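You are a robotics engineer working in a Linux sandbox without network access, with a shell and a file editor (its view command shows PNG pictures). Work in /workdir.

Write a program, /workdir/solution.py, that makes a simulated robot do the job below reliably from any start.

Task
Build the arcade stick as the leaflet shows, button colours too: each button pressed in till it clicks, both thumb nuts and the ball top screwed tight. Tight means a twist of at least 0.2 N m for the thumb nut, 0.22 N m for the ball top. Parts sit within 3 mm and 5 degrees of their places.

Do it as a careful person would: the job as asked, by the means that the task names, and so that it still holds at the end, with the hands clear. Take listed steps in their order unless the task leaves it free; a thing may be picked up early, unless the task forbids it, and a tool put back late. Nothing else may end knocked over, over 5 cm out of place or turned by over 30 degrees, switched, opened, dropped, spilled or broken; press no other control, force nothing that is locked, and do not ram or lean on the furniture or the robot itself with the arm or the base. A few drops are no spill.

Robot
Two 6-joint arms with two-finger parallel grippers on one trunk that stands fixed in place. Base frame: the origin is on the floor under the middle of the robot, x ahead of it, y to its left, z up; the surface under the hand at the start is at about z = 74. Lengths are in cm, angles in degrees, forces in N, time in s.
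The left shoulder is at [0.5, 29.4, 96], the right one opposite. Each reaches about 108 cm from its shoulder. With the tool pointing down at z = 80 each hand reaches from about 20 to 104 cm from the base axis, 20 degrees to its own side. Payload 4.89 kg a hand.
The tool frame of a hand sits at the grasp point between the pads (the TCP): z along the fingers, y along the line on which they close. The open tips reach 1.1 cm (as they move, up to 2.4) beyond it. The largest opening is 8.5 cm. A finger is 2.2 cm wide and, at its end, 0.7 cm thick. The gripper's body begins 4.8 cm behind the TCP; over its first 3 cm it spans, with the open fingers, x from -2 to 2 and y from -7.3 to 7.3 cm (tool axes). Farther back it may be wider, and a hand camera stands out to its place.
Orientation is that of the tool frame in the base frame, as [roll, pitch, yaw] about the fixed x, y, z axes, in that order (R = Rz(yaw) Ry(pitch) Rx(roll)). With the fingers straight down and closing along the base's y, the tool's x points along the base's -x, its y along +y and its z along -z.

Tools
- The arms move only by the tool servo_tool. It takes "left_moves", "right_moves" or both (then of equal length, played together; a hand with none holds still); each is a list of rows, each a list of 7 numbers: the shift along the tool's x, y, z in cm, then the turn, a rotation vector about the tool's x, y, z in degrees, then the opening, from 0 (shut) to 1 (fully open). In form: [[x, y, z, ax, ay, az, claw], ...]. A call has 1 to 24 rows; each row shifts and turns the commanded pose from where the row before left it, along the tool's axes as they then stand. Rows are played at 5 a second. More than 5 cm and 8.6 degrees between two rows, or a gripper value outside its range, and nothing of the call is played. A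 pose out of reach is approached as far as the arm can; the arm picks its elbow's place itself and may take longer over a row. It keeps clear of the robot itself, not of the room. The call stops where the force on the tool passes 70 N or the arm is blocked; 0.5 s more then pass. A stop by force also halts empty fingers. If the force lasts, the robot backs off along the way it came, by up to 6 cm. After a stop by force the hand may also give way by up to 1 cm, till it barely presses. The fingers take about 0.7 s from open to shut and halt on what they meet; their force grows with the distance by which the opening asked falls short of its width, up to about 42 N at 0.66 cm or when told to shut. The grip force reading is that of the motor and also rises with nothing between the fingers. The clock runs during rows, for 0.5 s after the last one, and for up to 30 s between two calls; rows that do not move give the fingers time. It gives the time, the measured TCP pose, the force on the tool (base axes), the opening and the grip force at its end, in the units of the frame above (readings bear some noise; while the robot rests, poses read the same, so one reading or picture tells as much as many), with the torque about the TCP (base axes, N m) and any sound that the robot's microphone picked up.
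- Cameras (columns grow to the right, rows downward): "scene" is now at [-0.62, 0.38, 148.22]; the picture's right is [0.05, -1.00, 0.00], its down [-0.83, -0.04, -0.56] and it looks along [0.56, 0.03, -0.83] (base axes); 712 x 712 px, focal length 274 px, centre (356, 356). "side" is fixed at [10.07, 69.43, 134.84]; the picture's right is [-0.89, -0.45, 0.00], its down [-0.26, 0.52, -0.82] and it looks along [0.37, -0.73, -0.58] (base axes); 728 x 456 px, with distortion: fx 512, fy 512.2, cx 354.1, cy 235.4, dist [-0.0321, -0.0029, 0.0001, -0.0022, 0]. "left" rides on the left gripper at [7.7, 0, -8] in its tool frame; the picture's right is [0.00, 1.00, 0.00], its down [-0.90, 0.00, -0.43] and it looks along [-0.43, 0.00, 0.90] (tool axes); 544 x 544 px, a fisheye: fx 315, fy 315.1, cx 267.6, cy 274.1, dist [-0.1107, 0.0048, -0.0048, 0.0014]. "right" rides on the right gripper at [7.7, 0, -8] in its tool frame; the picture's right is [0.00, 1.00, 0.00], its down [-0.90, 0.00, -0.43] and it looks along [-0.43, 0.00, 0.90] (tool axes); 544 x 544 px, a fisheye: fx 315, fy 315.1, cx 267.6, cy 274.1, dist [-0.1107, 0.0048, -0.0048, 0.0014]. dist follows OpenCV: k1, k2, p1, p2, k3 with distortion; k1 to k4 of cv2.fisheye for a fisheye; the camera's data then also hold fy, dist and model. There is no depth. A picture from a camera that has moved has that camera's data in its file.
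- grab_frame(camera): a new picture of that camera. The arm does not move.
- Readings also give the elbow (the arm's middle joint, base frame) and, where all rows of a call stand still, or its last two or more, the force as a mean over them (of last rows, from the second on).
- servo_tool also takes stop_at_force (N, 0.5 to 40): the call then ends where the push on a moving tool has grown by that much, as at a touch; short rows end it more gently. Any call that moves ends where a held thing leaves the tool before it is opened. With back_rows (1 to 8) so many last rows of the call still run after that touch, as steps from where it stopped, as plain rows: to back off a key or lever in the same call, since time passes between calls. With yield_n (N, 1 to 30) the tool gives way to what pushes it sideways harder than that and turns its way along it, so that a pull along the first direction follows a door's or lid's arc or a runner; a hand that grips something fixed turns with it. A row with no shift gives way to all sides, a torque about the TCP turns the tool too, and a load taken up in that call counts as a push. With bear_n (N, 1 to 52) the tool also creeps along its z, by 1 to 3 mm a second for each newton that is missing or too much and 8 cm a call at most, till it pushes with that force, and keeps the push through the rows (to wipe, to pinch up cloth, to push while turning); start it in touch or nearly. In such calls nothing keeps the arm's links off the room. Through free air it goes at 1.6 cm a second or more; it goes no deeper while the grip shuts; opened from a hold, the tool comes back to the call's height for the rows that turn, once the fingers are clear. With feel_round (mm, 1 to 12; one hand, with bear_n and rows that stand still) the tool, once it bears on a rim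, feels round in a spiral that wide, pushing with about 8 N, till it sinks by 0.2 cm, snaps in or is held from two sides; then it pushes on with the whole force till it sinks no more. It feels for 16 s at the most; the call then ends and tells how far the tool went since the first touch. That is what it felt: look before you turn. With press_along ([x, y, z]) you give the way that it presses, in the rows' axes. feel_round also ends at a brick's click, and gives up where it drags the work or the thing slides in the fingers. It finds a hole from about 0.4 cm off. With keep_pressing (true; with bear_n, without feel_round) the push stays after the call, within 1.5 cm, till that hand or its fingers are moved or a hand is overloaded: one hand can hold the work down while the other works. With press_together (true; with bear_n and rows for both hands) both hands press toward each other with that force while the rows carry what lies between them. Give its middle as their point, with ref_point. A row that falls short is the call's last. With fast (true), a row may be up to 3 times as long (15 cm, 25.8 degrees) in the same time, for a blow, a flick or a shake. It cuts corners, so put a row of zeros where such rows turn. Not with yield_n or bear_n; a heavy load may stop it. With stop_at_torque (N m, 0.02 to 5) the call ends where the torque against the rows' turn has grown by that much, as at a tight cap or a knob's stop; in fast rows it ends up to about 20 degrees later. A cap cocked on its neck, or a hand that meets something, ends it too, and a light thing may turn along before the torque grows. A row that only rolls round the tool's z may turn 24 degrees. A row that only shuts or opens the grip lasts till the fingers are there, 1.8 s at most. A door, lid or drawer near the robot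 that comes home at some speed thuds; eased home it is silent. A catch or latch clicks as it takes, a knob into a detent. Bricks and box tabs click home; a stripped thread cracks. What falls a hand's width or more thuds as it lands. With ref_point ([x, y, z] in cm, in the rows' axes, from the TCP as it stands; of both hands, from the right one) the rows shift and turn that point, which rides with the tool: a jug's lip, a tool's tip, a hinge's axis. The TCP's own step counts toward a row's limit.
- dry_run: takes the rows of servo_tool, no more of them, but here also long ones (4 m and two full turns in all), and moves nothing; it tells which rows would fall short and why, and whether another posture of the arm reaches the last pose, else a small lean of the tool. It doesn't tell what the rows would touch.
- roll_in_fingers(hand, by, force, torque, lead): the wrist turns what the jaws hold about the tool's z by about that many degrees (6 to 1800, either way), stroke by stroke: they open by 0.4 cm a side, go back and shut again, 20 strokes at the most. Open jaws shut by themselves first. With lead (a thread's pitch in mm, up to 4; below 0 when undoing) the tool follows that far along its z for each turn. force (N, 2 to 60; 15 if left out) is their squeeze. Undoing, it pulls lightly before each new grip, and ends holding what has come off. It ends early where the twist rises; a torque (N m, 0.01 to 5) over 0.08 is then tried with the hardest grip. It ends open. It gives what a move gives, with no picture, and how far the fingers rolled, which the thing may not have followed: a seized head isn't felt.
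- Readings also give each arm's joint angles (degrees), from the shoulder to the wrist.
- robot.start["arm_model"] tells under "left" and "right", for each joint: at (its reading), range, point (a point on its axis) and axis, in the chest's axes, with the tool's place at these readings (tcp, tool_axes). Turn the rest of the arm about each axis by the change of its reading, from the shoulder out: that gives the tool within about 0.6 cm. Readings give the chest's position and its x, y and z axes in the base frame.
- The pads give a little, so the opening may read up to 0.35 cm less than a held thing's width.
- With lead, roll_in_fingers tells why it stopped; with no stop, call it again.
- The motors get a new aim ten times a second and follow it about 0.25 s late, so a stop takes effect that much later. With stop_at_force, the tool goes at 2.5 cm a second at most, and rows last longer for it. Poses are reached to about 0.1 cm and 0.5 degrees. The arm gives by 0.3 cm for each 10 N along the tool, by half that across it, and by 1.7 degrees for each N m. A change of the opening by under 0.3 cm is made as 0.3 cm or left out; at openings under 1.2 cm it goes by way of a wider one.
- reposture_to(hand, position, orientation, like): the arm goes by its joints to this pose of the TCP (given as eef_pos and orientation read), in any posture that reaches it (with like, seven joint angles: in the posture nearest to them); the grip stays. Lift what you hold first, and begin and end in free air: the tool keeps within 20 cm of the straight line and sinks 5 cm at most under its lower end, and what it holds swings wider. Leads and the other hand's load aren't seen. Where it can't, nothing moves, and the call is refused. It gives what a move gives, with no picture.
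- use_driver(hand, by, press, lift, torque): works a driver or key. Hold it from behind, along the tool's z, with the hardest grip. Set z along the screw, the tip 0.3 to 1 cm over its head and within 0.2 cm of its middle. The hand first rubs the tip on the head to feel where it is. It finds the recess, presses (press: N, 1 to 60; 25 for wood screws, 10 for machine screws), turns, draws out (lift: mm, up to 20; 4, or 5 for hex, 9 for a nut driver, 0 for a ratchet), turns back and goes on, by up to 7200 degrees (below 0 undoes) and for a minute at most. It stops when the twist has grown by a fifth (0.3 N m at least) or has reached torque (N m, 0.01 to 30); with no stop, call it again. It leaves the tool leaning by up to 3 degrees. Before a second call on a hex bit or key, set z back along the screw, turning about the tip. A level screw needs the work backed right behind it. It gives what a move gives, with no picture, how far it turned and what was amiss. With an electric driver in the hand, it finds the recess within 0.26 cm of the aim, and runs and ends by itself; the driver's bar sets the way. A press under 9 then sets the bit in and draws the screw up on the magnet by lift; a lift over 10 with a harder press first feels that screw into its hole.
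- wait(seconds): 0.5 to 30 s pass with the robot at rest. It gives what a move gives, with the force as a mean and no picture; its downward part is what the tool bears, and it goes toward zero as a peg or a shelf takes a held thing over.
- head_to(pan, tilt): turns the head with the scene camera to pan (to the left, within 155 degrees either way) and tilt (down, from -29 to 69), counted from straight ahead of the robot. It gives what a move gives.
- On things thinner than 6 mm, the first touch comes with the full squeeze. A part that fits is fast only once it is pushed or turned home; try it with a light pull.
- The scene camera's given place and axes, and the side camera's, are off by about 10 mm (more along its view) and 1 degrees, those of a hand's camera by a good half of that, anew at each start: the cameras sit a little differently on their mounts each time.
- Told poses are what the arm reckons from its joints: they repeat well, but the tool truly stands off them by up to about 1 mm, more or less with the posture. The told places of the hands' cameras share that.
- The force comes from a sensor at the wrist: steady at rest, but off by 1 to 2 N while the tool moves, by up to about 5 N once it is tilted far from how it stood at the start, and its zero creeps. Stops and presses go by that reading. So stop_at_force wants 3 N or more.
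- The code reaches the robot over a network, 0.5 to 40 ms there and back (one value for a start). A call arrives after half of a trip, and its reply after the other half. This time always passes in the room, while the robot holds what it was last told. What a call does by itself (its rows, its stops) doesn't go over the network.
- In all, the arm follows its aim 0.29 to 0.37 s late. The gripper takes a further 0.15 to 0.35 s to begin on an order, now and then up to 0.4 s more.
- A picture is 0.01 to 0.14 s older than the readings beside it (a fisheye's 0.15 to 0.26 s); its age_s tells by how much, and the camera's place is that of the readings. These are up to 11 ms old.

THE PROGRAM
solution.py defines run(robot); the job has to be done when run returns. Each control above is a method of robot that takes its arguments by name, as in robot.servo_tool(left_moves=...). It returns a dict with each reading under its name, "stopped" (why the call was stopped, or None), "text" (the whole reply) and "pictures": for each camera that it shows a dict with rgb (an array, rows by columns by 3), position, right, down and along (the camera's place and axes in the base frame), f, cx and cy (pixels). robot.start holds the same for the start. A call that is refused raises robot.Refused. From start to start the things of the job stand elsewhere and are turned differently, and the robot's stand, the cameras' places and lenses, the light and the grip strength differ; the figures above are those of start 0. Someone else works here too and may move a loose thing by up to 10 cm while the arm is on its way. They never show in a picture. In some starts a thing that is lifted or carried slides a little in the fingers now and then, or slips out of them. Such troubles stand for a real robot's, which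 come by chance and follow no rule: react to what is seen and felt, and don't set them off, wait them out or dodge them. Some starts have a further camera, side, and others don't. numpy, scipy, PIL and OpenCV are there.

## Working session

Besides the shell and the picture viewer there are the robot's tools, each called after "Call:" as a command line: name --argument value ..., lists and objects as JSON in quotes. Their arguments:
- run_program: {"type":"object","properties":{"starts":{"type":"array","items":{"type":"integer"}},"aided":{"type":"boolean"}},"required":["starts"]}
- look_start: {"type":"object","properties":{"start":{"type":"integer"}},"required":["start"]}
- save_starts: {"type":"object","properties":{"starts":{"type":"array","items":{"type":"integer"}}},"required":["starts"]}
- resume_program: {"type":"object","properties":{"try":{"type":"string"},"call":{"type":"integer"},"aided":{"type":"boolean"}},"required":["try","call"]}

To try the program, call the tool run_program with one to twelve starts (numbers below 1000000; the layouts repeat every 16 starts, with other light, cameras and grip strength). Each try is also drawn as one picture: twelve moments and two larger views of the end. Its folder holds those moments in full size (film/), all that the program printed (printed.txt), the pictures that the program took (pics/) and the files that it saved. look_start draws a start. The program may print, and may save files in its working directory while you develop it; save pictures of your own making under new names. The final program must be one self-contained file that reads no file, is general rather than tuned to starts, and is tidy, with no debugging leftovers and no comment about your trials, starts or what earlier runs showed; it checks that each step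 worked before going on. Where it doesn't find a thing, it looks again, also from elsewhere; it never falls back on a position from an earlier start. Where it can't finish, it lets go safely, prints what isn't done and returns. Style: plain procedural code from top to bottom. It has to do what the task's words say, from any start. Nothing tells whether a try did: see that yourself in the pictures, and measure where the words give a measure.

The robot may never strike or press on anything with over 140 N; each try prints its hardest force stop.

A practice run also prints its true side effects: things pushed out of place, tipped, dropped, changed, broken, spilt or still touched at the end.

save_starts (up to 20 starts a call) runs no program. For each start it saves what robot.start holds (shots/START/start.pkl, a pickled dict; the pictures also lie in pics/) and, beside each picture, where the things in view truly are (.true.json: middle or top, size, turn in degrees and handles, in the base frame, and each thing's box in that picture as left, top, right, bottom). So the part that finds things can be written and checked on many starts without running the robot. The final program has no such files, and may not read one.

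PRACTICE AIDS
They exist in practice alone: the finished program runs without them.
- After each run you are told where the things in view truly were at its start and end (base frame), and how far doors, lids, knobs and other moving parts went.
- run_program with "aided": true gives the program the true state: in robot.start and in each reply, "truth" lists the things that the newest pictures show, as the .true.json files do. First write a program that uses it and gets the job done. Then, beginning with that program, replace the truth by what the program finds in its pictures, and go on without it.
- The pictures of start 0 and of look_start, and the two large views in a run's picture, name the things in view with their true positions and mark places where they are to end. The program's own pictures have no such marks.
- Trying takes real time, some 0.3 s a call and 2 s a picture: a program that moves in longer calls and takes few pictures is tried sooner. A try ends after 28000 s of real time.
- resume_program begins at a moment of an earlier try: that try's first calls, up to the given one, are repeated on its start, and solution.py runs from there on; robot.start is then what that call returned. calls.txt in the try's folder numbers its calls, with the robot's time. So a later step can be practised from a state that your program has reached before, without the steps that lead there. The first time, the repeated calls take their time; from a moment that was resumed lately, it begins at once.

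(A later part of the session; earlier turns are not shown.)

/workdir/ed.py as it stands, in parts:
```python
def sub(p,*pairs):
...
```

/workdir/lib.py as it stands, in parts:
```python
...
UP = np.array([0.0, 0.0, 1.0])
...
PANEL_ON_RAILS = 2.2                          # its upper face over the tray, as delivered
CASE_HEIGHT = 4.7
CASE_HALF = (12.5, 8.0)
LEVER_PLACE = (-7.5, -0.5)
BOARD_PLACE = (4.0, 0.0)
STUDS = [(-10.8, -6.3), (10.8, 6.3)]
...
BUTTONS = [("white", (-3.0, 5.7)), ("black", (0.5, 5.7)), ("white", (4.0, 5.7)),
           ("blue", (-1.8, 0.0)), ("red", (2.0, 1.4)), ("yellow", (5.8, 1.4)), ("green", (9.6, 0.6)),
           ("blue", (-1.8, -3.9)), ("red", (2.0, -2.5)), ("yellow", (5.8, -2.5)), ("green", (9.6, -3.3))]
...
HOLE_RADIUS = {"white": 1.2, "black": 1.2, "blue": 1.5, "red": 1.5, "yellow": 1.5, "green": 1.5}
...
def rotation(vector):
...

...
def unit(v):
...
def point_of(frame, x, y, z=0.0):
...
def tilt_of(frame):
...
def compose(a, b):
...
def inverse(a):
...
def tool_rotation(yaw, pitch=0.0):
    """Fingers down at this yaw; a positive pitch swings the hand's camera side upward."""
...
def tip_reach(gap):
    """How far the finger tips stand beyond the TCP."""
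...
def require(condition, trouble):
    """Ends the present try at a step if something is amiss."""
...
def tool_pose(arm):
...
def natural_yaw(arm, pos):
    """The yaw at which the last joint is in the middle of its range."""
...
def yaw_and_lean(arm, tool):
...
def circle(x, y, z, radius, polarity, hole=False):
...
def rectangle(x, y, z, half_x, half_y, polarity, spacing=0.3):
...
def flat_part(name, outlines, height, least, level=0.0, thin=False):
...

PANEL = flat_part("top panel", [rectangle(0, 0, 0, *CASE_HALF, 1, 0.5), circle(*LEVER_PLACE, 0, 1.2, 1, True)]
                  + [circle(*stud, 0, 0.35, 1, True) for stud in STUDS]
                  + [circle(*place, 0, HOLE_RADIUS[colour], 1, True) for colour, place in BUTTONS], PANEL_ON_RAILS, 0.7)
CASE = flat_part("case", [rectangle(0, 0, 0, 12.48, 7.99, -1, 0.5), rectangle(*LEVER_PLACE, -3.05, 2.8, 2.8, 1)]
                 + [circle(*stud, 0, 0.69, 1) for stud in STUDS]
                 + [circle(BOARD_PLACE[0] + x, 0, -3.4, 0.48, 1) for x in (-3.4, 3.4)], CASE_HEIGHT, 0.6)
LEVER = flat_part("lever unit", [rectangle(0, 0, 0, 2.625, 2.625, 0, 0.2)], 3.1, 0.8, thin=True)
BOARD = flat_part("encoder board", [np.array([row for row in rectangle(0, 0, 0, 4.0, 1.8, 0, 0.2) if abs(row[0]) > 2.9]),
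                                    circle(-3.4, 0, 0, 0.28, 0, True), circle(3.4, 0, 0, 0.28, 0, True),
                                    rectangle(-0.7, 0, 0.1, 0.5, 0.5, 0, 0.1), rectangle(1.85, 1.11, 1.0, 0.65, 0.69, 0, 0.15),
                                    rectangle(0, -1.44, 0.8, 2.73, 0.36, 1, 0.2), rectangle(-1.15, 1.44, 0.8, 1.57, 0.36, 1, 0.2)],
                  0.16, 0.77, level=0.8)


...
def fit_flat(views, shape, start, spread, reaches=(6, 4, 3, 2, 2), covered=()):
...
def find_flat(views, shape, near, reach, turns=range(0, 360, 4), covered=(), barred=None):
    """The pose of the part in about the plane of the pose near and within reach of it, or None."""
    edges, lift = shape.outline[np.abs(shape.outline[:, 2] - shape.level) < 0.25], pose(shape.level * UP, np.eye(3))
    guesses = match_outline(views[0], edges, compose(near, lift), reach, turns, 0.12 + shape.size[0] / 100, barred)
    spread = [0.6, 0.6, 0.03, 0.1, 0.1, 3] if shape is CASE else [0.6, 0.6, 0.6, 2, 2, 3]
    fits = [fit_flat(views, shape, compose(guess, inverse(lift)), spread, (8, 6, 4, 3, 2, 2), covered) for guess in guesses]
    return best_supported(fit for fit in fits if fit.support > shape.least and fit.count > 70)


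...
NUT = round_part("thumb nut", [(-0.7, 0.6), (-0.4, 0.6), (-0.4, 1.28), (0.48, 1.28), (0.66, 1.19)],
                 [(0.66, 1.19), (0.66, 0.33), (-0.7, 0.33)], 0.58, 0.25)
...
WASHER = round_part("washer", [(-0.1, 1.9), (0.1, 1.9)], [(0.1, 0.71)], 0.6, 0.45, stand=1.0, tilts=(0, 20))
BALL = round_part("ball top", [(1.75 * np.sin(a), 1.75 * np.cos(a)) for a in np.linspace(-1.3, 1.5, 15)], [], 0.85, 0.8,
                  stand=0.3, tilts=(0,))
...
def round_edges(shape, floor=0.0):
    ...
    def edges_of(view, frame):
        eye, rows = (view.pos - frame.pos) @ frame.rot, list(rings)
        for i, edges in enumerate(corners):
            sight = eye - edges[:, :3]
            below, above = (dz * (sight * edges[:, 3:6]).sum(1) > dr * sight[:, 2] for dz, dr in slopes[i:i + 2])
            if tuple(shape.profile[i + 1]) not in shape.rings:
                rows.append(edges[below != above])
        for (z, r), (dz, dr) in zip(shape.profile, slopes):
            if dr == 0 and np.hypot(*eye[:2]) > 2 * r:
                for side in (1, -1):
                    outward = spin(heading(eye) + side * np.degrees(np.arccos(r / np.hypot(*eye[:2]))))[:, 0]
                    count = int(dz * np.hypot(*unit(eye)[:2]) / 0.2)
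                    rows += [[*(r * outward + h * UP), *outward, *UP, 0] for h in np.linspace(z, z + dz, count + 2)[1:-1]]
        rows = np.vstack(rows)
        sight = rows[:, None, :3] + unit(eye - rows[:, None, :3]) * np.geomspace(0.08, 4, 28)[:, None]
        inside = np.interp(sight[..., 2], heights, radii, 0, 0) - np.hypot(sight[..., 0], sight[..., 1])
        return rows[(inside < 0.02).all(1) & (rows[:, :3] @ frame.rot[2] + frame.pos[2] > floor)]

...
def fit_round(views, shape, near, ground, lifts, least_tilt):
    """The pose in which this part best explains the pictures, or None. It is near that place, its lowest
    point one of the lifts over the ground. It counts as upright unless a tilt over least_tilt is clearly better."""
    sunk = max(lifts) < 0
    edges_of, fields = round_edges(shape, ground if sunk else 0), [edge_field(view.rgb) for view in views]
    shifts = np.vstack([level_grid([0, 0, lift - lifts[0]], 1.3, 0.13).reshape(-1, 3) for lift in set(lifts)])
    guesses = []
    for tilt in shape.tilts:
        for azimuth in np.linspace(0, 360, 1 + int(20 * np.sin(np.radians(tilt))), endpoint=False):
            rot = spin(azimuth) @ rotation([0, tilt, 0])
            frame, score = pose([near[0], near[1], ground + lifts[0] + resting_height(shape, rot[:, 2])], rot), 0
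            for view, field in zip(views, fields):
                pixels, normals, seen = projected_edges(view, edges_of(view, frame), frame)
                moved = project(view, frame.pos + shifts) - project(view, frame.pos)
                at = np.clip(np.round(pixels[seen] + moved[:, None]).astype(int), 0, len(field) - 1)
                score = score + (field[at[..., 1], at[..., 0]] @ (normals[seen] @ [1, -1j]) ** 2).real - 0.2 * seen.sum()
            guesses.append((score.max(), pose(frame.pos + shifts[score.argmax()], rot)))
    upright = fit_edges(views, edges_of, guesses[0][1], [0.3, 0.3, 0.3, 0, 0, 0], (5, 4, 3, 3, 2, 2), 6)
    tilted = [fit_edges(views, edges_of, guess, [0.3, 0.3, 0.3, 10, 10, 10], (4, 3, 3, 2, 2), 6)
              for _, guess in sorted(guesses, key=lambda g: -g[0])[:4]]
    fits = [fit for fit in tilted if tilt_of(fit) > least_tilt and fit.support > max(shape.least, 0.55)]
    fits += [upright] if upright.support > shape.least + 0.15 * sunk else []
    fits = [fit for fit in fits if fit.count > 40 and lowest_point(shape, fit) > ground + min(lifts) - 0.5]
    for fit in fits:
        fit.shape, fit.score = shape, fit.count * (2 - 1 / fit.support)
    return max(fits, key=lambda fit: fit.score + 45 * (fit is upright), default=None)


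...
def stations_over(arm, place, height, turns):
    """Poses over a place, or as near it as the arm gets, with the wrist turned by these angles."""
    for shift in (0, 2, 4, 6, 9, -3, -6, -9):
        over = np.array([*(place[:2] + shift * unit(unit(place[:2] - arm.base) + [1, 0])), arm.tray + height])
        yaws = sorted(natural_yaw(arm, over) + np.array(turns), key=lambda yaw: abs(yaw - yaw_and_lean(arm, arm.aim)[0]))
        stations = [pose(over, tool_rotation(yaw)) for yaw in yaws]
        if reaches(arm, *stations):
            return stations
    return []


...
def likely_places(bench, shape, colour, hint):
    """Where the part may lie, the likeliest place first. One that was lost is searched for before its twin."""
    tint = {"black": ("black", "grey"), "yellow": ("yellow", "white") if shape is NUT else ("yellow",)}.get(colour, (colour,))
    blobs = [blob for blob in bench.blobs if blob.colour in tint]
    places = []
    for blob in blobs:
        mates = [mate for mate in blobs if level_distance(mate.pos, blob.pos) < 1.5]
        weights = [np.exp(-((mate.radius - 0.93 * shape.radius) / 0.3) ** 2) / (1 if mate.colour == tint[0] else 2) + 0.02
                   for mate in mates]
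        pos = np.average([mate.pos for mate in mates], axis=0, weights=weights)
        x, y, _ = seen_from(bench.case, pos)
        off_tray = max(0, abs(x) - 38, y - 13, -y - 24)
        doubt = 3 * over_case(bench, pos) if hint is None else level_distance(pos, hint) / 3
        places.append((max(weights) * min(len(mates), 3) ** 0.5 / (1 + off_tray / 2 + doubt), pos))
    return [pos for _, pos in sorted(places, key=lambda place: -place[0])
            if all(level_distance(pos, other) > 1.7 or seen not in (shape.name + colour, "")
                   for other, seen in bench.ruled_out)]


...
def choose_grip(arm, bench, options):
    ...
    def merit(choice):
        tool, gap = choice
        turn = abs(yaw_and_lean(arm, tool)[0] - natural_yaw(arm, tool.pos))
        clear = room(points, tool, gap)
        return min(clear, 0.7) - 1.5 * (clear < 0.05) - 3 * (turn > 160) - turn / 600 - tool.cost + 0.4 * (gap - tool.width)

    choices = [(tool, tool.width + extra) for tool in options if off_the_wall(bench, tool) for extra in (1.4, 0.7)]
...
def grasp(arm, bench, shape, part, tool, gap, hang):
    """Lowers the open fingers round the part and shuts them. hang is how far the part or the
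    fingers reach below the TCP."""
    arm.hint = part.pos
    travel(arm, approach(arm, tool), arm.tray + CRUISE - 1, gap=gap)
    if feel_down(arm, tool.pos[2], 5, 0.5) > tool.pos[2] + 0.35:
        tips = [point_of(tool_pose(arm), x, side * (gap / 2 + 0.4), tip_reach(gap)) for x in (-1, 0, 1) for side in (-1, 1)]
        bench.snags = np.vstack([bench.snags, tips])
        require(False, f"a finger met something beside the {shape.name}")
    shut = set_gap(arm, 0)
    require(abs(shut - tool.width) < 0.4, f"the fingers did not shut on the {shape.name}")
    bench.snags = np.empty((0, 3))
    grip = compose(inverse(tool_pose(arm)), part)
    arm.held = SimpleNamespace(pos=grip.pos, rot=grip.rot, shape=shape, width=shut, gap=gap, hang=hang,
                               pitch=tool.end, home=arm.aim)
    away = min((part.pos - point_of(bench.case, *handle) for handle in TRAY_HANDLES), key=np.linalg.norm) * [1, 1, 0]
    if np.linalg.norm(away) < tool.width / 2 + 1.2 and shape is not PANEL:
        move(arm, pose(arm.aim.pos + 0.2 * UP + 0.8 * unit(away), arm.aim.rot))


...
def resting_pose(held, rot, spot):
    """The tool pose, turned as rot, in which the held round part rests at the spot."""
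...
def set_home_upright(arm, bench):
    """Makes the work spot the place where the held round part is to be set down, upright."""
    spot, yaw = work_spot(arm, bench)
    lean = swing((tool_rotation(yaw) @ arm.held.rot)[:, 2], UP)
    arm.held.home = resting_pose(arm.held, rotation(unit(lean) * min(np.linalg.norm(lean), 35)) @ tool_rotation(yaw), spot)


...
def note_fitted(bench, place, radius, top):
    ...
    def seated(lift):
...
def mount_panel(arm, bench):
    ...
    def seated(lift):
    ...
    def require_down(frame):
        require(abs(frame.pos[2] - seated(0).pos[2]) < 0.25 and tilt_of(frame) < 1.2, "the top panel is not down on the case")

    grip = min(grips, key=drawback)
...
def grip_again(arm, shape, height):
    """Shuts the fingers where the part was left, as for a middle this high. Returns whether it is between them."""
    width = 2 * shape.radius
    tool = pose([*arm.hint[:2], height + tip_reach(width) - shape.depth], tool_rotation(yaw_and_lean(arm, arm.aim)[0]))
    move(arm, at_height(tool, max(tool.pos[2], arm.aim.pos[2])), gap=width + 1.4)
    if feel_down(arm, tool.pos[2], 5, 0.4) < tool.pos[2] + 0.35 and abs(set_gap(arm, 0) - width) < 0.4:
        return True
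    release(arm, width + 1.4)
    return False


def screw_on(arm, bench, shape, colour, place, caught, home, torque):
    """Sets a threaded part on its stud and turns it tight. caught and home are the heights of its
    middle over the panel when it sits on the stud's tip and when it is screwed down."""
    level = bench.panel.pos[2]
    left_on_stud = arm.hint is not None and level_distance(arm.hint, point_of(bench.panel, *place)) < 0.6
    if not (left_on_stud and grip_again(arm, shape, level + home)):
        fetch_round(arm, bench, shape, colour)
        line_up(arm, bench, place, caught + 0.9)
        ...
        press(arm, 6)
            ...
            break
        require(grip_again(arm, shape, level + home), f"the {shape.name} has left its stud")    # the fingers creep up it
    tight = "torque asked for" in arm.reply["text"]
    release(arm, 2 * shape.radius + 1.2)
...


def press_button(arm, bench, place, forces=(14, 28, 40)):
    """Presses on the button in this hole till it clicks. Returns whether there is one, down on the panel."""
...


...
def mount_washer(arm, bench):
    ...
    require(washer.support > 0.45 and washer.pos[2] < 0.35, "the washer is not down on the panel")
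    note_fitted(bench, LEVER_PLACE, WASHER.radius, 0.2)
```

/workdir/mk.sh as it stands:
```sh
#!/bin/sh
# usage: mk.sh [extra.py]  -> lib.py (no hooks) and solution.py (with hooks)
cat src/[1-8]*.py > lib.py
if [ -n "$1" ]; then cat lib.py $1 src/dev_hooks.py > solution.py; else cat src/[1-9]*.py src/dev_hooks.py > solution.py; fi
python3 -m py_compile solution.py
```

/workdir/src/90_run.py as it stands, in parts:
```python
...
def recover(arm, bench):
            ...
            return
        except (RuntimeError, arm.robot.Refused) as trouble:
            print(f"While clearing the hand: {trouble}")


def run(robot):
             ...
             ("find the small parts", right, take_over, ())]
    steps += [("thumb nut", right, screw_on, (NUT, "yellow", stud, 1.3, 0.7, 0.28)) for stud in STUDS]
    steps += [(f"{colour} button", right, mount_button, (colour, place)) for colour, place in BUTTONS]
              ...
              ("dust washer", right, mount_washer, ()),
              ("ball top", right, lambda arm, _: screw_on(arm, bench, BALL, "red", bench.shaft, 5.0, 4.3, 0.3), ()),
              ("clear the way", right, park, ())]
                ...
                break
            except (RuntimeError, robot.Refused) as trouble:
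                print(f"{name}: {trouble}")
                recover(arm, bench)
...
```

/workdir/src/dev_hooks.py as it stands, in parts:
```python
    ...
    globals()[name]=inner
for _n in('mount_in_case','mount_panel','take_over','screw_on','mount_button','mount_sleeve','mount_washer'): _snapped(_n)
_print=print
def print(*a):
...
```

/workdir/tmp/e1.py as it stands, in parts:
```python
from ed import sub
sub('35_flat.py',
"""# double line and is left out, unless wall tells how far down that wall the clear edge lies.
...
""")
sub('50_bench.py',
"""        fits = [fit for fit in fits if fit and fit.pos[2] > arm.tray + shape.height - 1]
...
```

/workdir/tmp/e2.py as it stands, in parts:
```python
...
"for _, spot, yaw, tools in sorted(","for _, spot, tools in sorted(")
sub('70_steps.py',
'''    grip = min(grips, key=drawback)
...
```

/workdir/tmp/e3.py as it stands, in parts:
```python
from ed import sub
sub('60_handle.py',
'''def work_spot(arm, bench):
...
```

```bash
cd /workdir; python3 - <<'E'
from ed import sub
sub('35_flat.py',
'''PANEL = flat_part("top panel", [rectangle(0, 0, 0, *CASE_HALF, 1, 0.5), circle(*LEVER_PLACE, 0, 1.2, 1, True)]
                  + [circle(*stud, 0, 0.35, 1, True) for stud in STUDS]
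                  + [circle(*place, 0, HOLE_RADIUS[colour], 1, True) for colour, place in BUTTONS], PANEL_ON_RAILS, 0.7)
CASE = flat_part("case", [rectangle(0, 0, 0, 12.48, 7.99, -1, 0.5), rectangle(*LEVER_PLACE, -3.05, 2.8, 2.8, 1)]
                 + [circle(*stud, 0, 0.69, 1) for stud in STUDS]
                 + [circle(BOARD_PLACE[0] + x, 0, -3.4, 0.48, 1) for x in (-3.4, 3.4)], CASE_HEIGHT, 0.6)
LEVER = flat_part("lever unit", [rectangle(0, 0, 0, 2.625, 2.625, 0, 0.2)], 3.1, 0.8, thin=True)
BOARD = flat_part("encoder board", [np.array([row for row in rectangle(0, 0, 0, 4.0, 1.8, 0, 0.2) if abs(row[0]) > 2.9]),
                                    circle(-3.4, 0, 0, 0.28, 0, True), circle(3.4, 0, 0, 0.28, 0, True),
                                    rectangle(-0.7, 0, 0.1, 0.5, 0.5, 0, 0.1), rectangle(1.85, 1.11, 1.0, 0.65, 0.69, 0, 0.15),
                                    rectangle(0, -1.44, 0.8, 2.73, 0.36, 1, 0.2), rectangle(-1.15, 1.44, 0.8, 1.57, 0.36, 1, 0.2)],
                  0.16, 0.77, level=0.8)
''','''PANEL = flat_part("top panel", height=PANEL_ON_RAILS, least=0.7, outlines=[
    rectangle(0, 0, 0, *CASE_HALF, 1, 0.5),
    circle(*LEVER_PLACE, 0, 1.2, 1, True),
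    *[circle(*stud, 0, 0.35, 1, True) for stud in STUDS],
    *[circle(*place, 0, HOLE_RADIUS[colour], 1, True) for colour, place in BUTTONS]])
CASE = flat_part("case", height=CASE_HEIGHT, least=0.6, outlines=[
    rectangle(0, 0, 0, 12.48, 7.99, -1, 0.5),                                       # rim
    rectangle(*LEVER_PLACE, -3.05, 2.8, 2.8, 1),                                    # the lever unit's frame
    *[circle(*stud, 0, 0.69, 1) for stud in STUDS],
    *[circle(BOARD_PLACE[0] + x, 0, -3.4, 0.48, 1) for x in (-3.4, 3.4)]])          # the board's pins
LEVER = flat_part("lever unit", height=3.1, least=0.8, thin=True, outlines=[rectangle(0, 0, 0, 2.625, 2.625, 0, 0.2)])
BOARD = flat_part("encoder board", height=0.16, least=0.77, level=0.8, outlines=[
    np.array([row for row in rectangle(0, 0, 0, 4.0, 1.8, 0, 0.2) if abs(row[0]) > 2.9]),
    *[circle(x, 0, 0, 0.28, 0, True) for x in (-3.4, 3.4)],
    rectangle(-0.7, 0, 0.1, 0.5, 0.5, 0, 0.1),                                      # chip
    rectangle(1.85, 1.11, 1.0, 0.65, 0.69, 0, 0.15),                                # socket
    rectangle(0, -1.44, 0.8, 2.73, 0.36, 1, 0.2),                                   # long header
    rectangle(-1.15, 1.44, 0.8, 1.57, 0.36, 1, 0.2)])                               # short header
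''',
'''    fits = [fit_flat(views, shape, compose(guess, inverse(lift)), spread, (8, 6, 4, 3, 2, 2), covered) for guess in guesses]
''','''    fits = [fit_flat(views, shape, compose(guess, inverse(lift)), spread, (8, 6, 4, 3, 2, 2), covered)
            for guess in guesses]
''')
sub('45_round.py',
'''                    rows += [[*(r * outward + h * UP), *outward, *UP, 0] for h in np.linspace(z, z + dz, count + 2)[1:-1]]
''','''                    levels = np.linspace(z, z + dz, count + 2)[1:-1]
                    rows += [[*(r * outward + level * UP), *outward, *UP, 0] for level in levels]
''',
'''                score = score + (field[at[..., 1], at[..., 0]] @ (normals[seen] @ [1, -1j]) ** 2).real - 0.2 * seen.sum()
''','''                along = field[at[..., 1], at[..., 0]] @ (normals[seen] @ [1, -1j]) ** 2
                score = score + along.real - 0.2 * seen.sum()
''')
sub('50_bench.py',
'''        yaws = sorted(natural_yaw(arm, over) + np.array(turns), key=lambda yaw: abs(yaw - yaw_and_lean(arm, arm.aim)[0]))
''','''        now = yaw_and_lean(arm, arm.aim)[0]
        yaws = sorted(natural_yaw(arm, over) + np.array(turns), key=lambda yaw: abs(yaw - now))
''',
'''    tint = {"black": ("black", "grey"), "yellow": ("yellow", "white") if shape is NUT else ("yellow",)}.get(colour, (colour,))
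''','''    tint = ("yellow", "white") if shape is NUT else ("black", "grey") if colour == "black" else (colour,)
''',
'''        weights = [np.exp(-((mate.radius - 0.93 * shape.radius) / 0.3) ** 2) / (1 if mate.colour == tint[0] else 2) + 0.02
                   for mate in mates]
''','''        weights = [0.02 + np.exp(-((mate.radius - 0.93 * shape.radius) / 0.3) ** 2) / (1 + (mate.colour != colour))
                   for mate in mates]
''')
sub('60_handle.py',
'''        return min(clear, 0.7) - 1.5 * (clear < 0.05) - 3 * (turn > 160) - turn / 600 - tool.cost + 0.4 * (gap - tool.width)
''','''        drawback = tool.cost + 1.5 * (clear < 0.05) + 3 * (turn > 160) + turn / 600
        return min(clear, 0.7) + 0.4 * (gap - tool.width) - drawback
''',
'''        tips = [point_of(tool_pose(arm), x, side * (gap / 2 + 0.4), tip_reach(gap)) for x in (-1, 0, 1) for side in (-1, 1)]
''','''        tips = [point_of(tool_pose(arm), x, side * (gap / 2 + 0.4), tip_reach(gap))
                for x in (-1, 0, 1) for side in (-1, 1)]
''',
'''    arm.held.home = resting_pose(arm.held, rotation(unit(lean) * min(np.linalg.norm(lean), 35)) @ tool_rotation(yaw), spot)
''','''    lean = unit(lean) * min(np.linalg.norm(lean), 35)
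    arm.held.home = resting_pose(arm.held, rotation(lean) @ tool_rotation(yaw), spot)
''')
sub('70_steps.py',
'''        require(abs(frame.pos[2] - seated(0).pos[2]) < 0.25 and tilt_of(frame) < 1.2, "the top panel is not down on the case")
''','''        off = frame.pos[2] - seated(0).pos[2]
        require(abs(off) < 0.25 and tilt_of(frame) < 1.2, "the top panel is not down on the case")
''',
'''        require(grip_again(arm, shape, level + home), f"the {shape.name} has left its stud")    # the fingers creep up it
''','''        require(grip_again(arm, shape, level + home), f"the {shape.name} has left its stud")
''',
'''    """Shuts the fingers where the part was left, as for a middle this high. Returns whether it is between them."""
''','''    """Shuts the fingers where the part was left, as for a middle this high; turning makes them creep up it.
    Returns whether it is between them."""
''',
'''def press_button(''','''def mount_nut(arm, bench, stud):
    """Step 4."""
    screw_on(arm, bench, NUT, "yellow", stud, caught=1.3, home=0.7, torque=0.28)


def press_button(''',
'''    note_fitted(bench, LEVER_PLACE, WASHER.radius, 0.2)
''','''    note_fitted(bench, LEVER_PLACE, WASHER.radius, 0.2)


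def mount_ball(arm, bench):
    """Step 10."""
    screw_on(arm, bench, BALL, "red", bench.shaft, caught=5.0, home=4.3, torque=0.3)
''')
sub('90_run.py',
'''[("thumb nut", right, screw_on, (NUT, "yellow", stud, 1.3, 0.7, 0.28)) for stud in STUDS]''','''[("thumb nut", right, mount_nut, (stud,)) for stud in STUDS]''',
'''lambda arm, _: screw_on(arm, bench, BALL, "red", bench.shaft, 5.0, 4.3, 0.3), ()),''','''mount_ball, ()),''',
'''            except (RuntimeError, robot.Refused) as trouble:
                print(f"{name}''','''            except (RuntimeError, ValueError, robot.Refused) as trouble:
                print(f"{name}''',
'''        except (RuntimeError, arm.robot.Refused) as trouble:''','''        except (RuntimeError, ValueError, arm.robot.Refused) as trouble:''')
sub('dev_hooks.py',"'screw_on','mount_button'","'mount_nut','mount_ball','mount_button'")
E
./mk.sh; awk 'length>120{print FILENAME":"FNR": "length}' src/[1-9]*.py; cat tmp/resume.py; cat tmp/smoke.py | head -30; ./py undef.py lib.py | head -20; tail -c 300 src/70_steps.py
```

```text
# usage: resume.py RUNDIR CALL [hintx hinty] -> appends a resume preamble to solution.py
import sys,pickle,base64,re
sys.path.insert(0,'/workdir')
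run,call=sys.argv[1],int(sys.argv[2])
import lib,__main__
f=open(f'runs/{run}/states.pk','rb'); S=[]
while True:
    try: S.append(pickle.load(f))
    except EOFError: break
s=[x for x in S if x['call']<=call][-1]
steps=[l for l in open(f'runs/{run}/log.txt') if ' STEP ' in l and int(l.split()[0][1:])<=call]
print(s['call'],s['step'],steps[-1].strip())
b=s['bench']; a=s['arm']
hint=(b.hints[-1] if b.hints else None) if hasattr(b,'hints') else a.get('hint')
a['hint']=hint; a['held']=None
names={'mount_in_case':None}
n=len(b.fitted)
if s['step']=='mount_in_case': idx=1 if n==2 else 2
elif s['step']=='mount_panel': idx=3
elif s['step']=='take_over': idx=5
elif s['step']=='mount_sleeve': idx=20
elif s['step']=='mount_washer': idx=21
elif s['step']=='screw_on' and n>10: idx=22
else: idx=6+n-3
stop=int(sys.argv[3]) if len(sys.argv)>3 else 1
blob=base64.b64encode(pickle.dumps((b,a))).decode()
src=open('solution.py').read()
src=src.replace('''    left, right, bench = new_arm(robot, "left"), new_arm(robot, "right"), new_bench()
''','''    import pickle,base64
    bench,_a=pickle.loads(base64.b64decode("%s"))
    left=right=SimpleNamespace(robot=robot,reply=robot.start,**_a)
'''%blob)
src=src.replace('''    for number, (name, arm, step, details) in enumerate(steps):
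        arm.hint = None
''','''    steps=steps[%d:%d]
    for number, (name, arm, step, details) in enumerate(steps):
        if number: arm.hint = None
'''%(idx,idx+stop))
open('solution.py','w').write(src)
print('resume at call',s['call'],'step',idx,'hint',hint)
# mock robot: kinematics only, a fixed picture; catches plumbing errors
import pickle,runpy,os,numpy as np
from scipy.spatial.transform import Rotation as R
st=pickle.load(open('/workdir/shots/0/start.pkl','rb'))
class Robot:
    class Refused(Exception): pass
    def __init__(s): s.start=st; s.r=dict(st)
    def servo_tool(s,**k):
        s.r=dict(s.r,stopped=None,text='')
        for h in('left','right'):
            p=np.array(s.r[h+'_eef_pos']);m=R.from_euler('xyz',s.r[h+'_orientation'],degrees=True)
            for row in k.get(h+'_moves',[]):
                assert np.linalg.norm(row[:3])<=5 and np.linalg.norm(row[3:6])<=8.6
                p=p+m.apply(row[:3]);m=m*R.from_rotvec(row[3:6],degrees=True)
            s.r[h+'_eef_pos']=p.round(2).tolist();s.r[h+'_orientation']=m.as_euler('xyz',degrees=True).round(1).tolist()
        return s.r
    def grab_frame(s,camera): return s.r
    def dry_run(s,**k):
        assert all(len(v)<=24 for v in k.values()); return dict(text="every row is in reach")
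os.chdir('/workdir/tmp/smoke')
for f in os.listdir('.'): os.remove(f)
runpy.run_path('/workdir/solution.py')['run'](Robot())
unused local line in edge_offsets
unused local image in edge_offsets
unused local f in misses
unused local covered in find_flat
unused local spread in find_flat
unused local outward in edges_of
unused local least_tilt in fit_round
unused local near in recognise
unused local ground in recognise
unused local least_tilt in recognise
unused local place in post
unused local radius in post
unused local pos in forget_blobs
unused local radius in forget_blobs
unused local tint in likely_places
unused local blob in likely_places
unused local tilt in find_fallen
unused globals ['BOARD', 'get_bearings', 'mount_ball', 'mount_button', 'mount_in_case', 'mount_nut', 'mount_panel', 'mount_sleeve', 'mount_washer', 'new_arm', 'new_bench', 'take_over']
ce, 0.1)
    require(washer.support > 0.45 and washer.pos[2] < 0.35, "the washer is not down on the panel")
    note_fitted(bench, LEVER_PLACE, WASHER.radius, 0.2)


def mount_ball(arm, bench):
    """Step 10."""
    screw_on(arm, bench, BALL, "red", bench.shaft, caught=5.0, home=4.3, torque=0.3)
```

```bash
cd /workdir; sed -i "s/elif s\['step'\]=='screw_on' and n>10: idx=22/elif s['step']=='mount_ball' or s['step']=='screw_on' and n>10: idx=22/" tmp/resume.py; ./mk.sh; ./py tmp/smoke.py 2>&1 | tail -5
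```

```text
[#92] find the case and the top panel: the views of the panel disagree
[#115] find the case and the top panel: the views of the panel disagree
[#138] find the case and the top panel: the views of the panel disagree
[#138] Not done: find the case and the top panel, lever unit, encoder board, top panel, clear the way, find the small parts, thumb nut, thumb nut, white button, black button, white button, blue button, red button, yellow button, green button, blue button, red button, yellow button, green button, check the buttons, shaft sleeve, dust washer, ball top, clear the way
[#138] cpu 16 s, real 15 s
```

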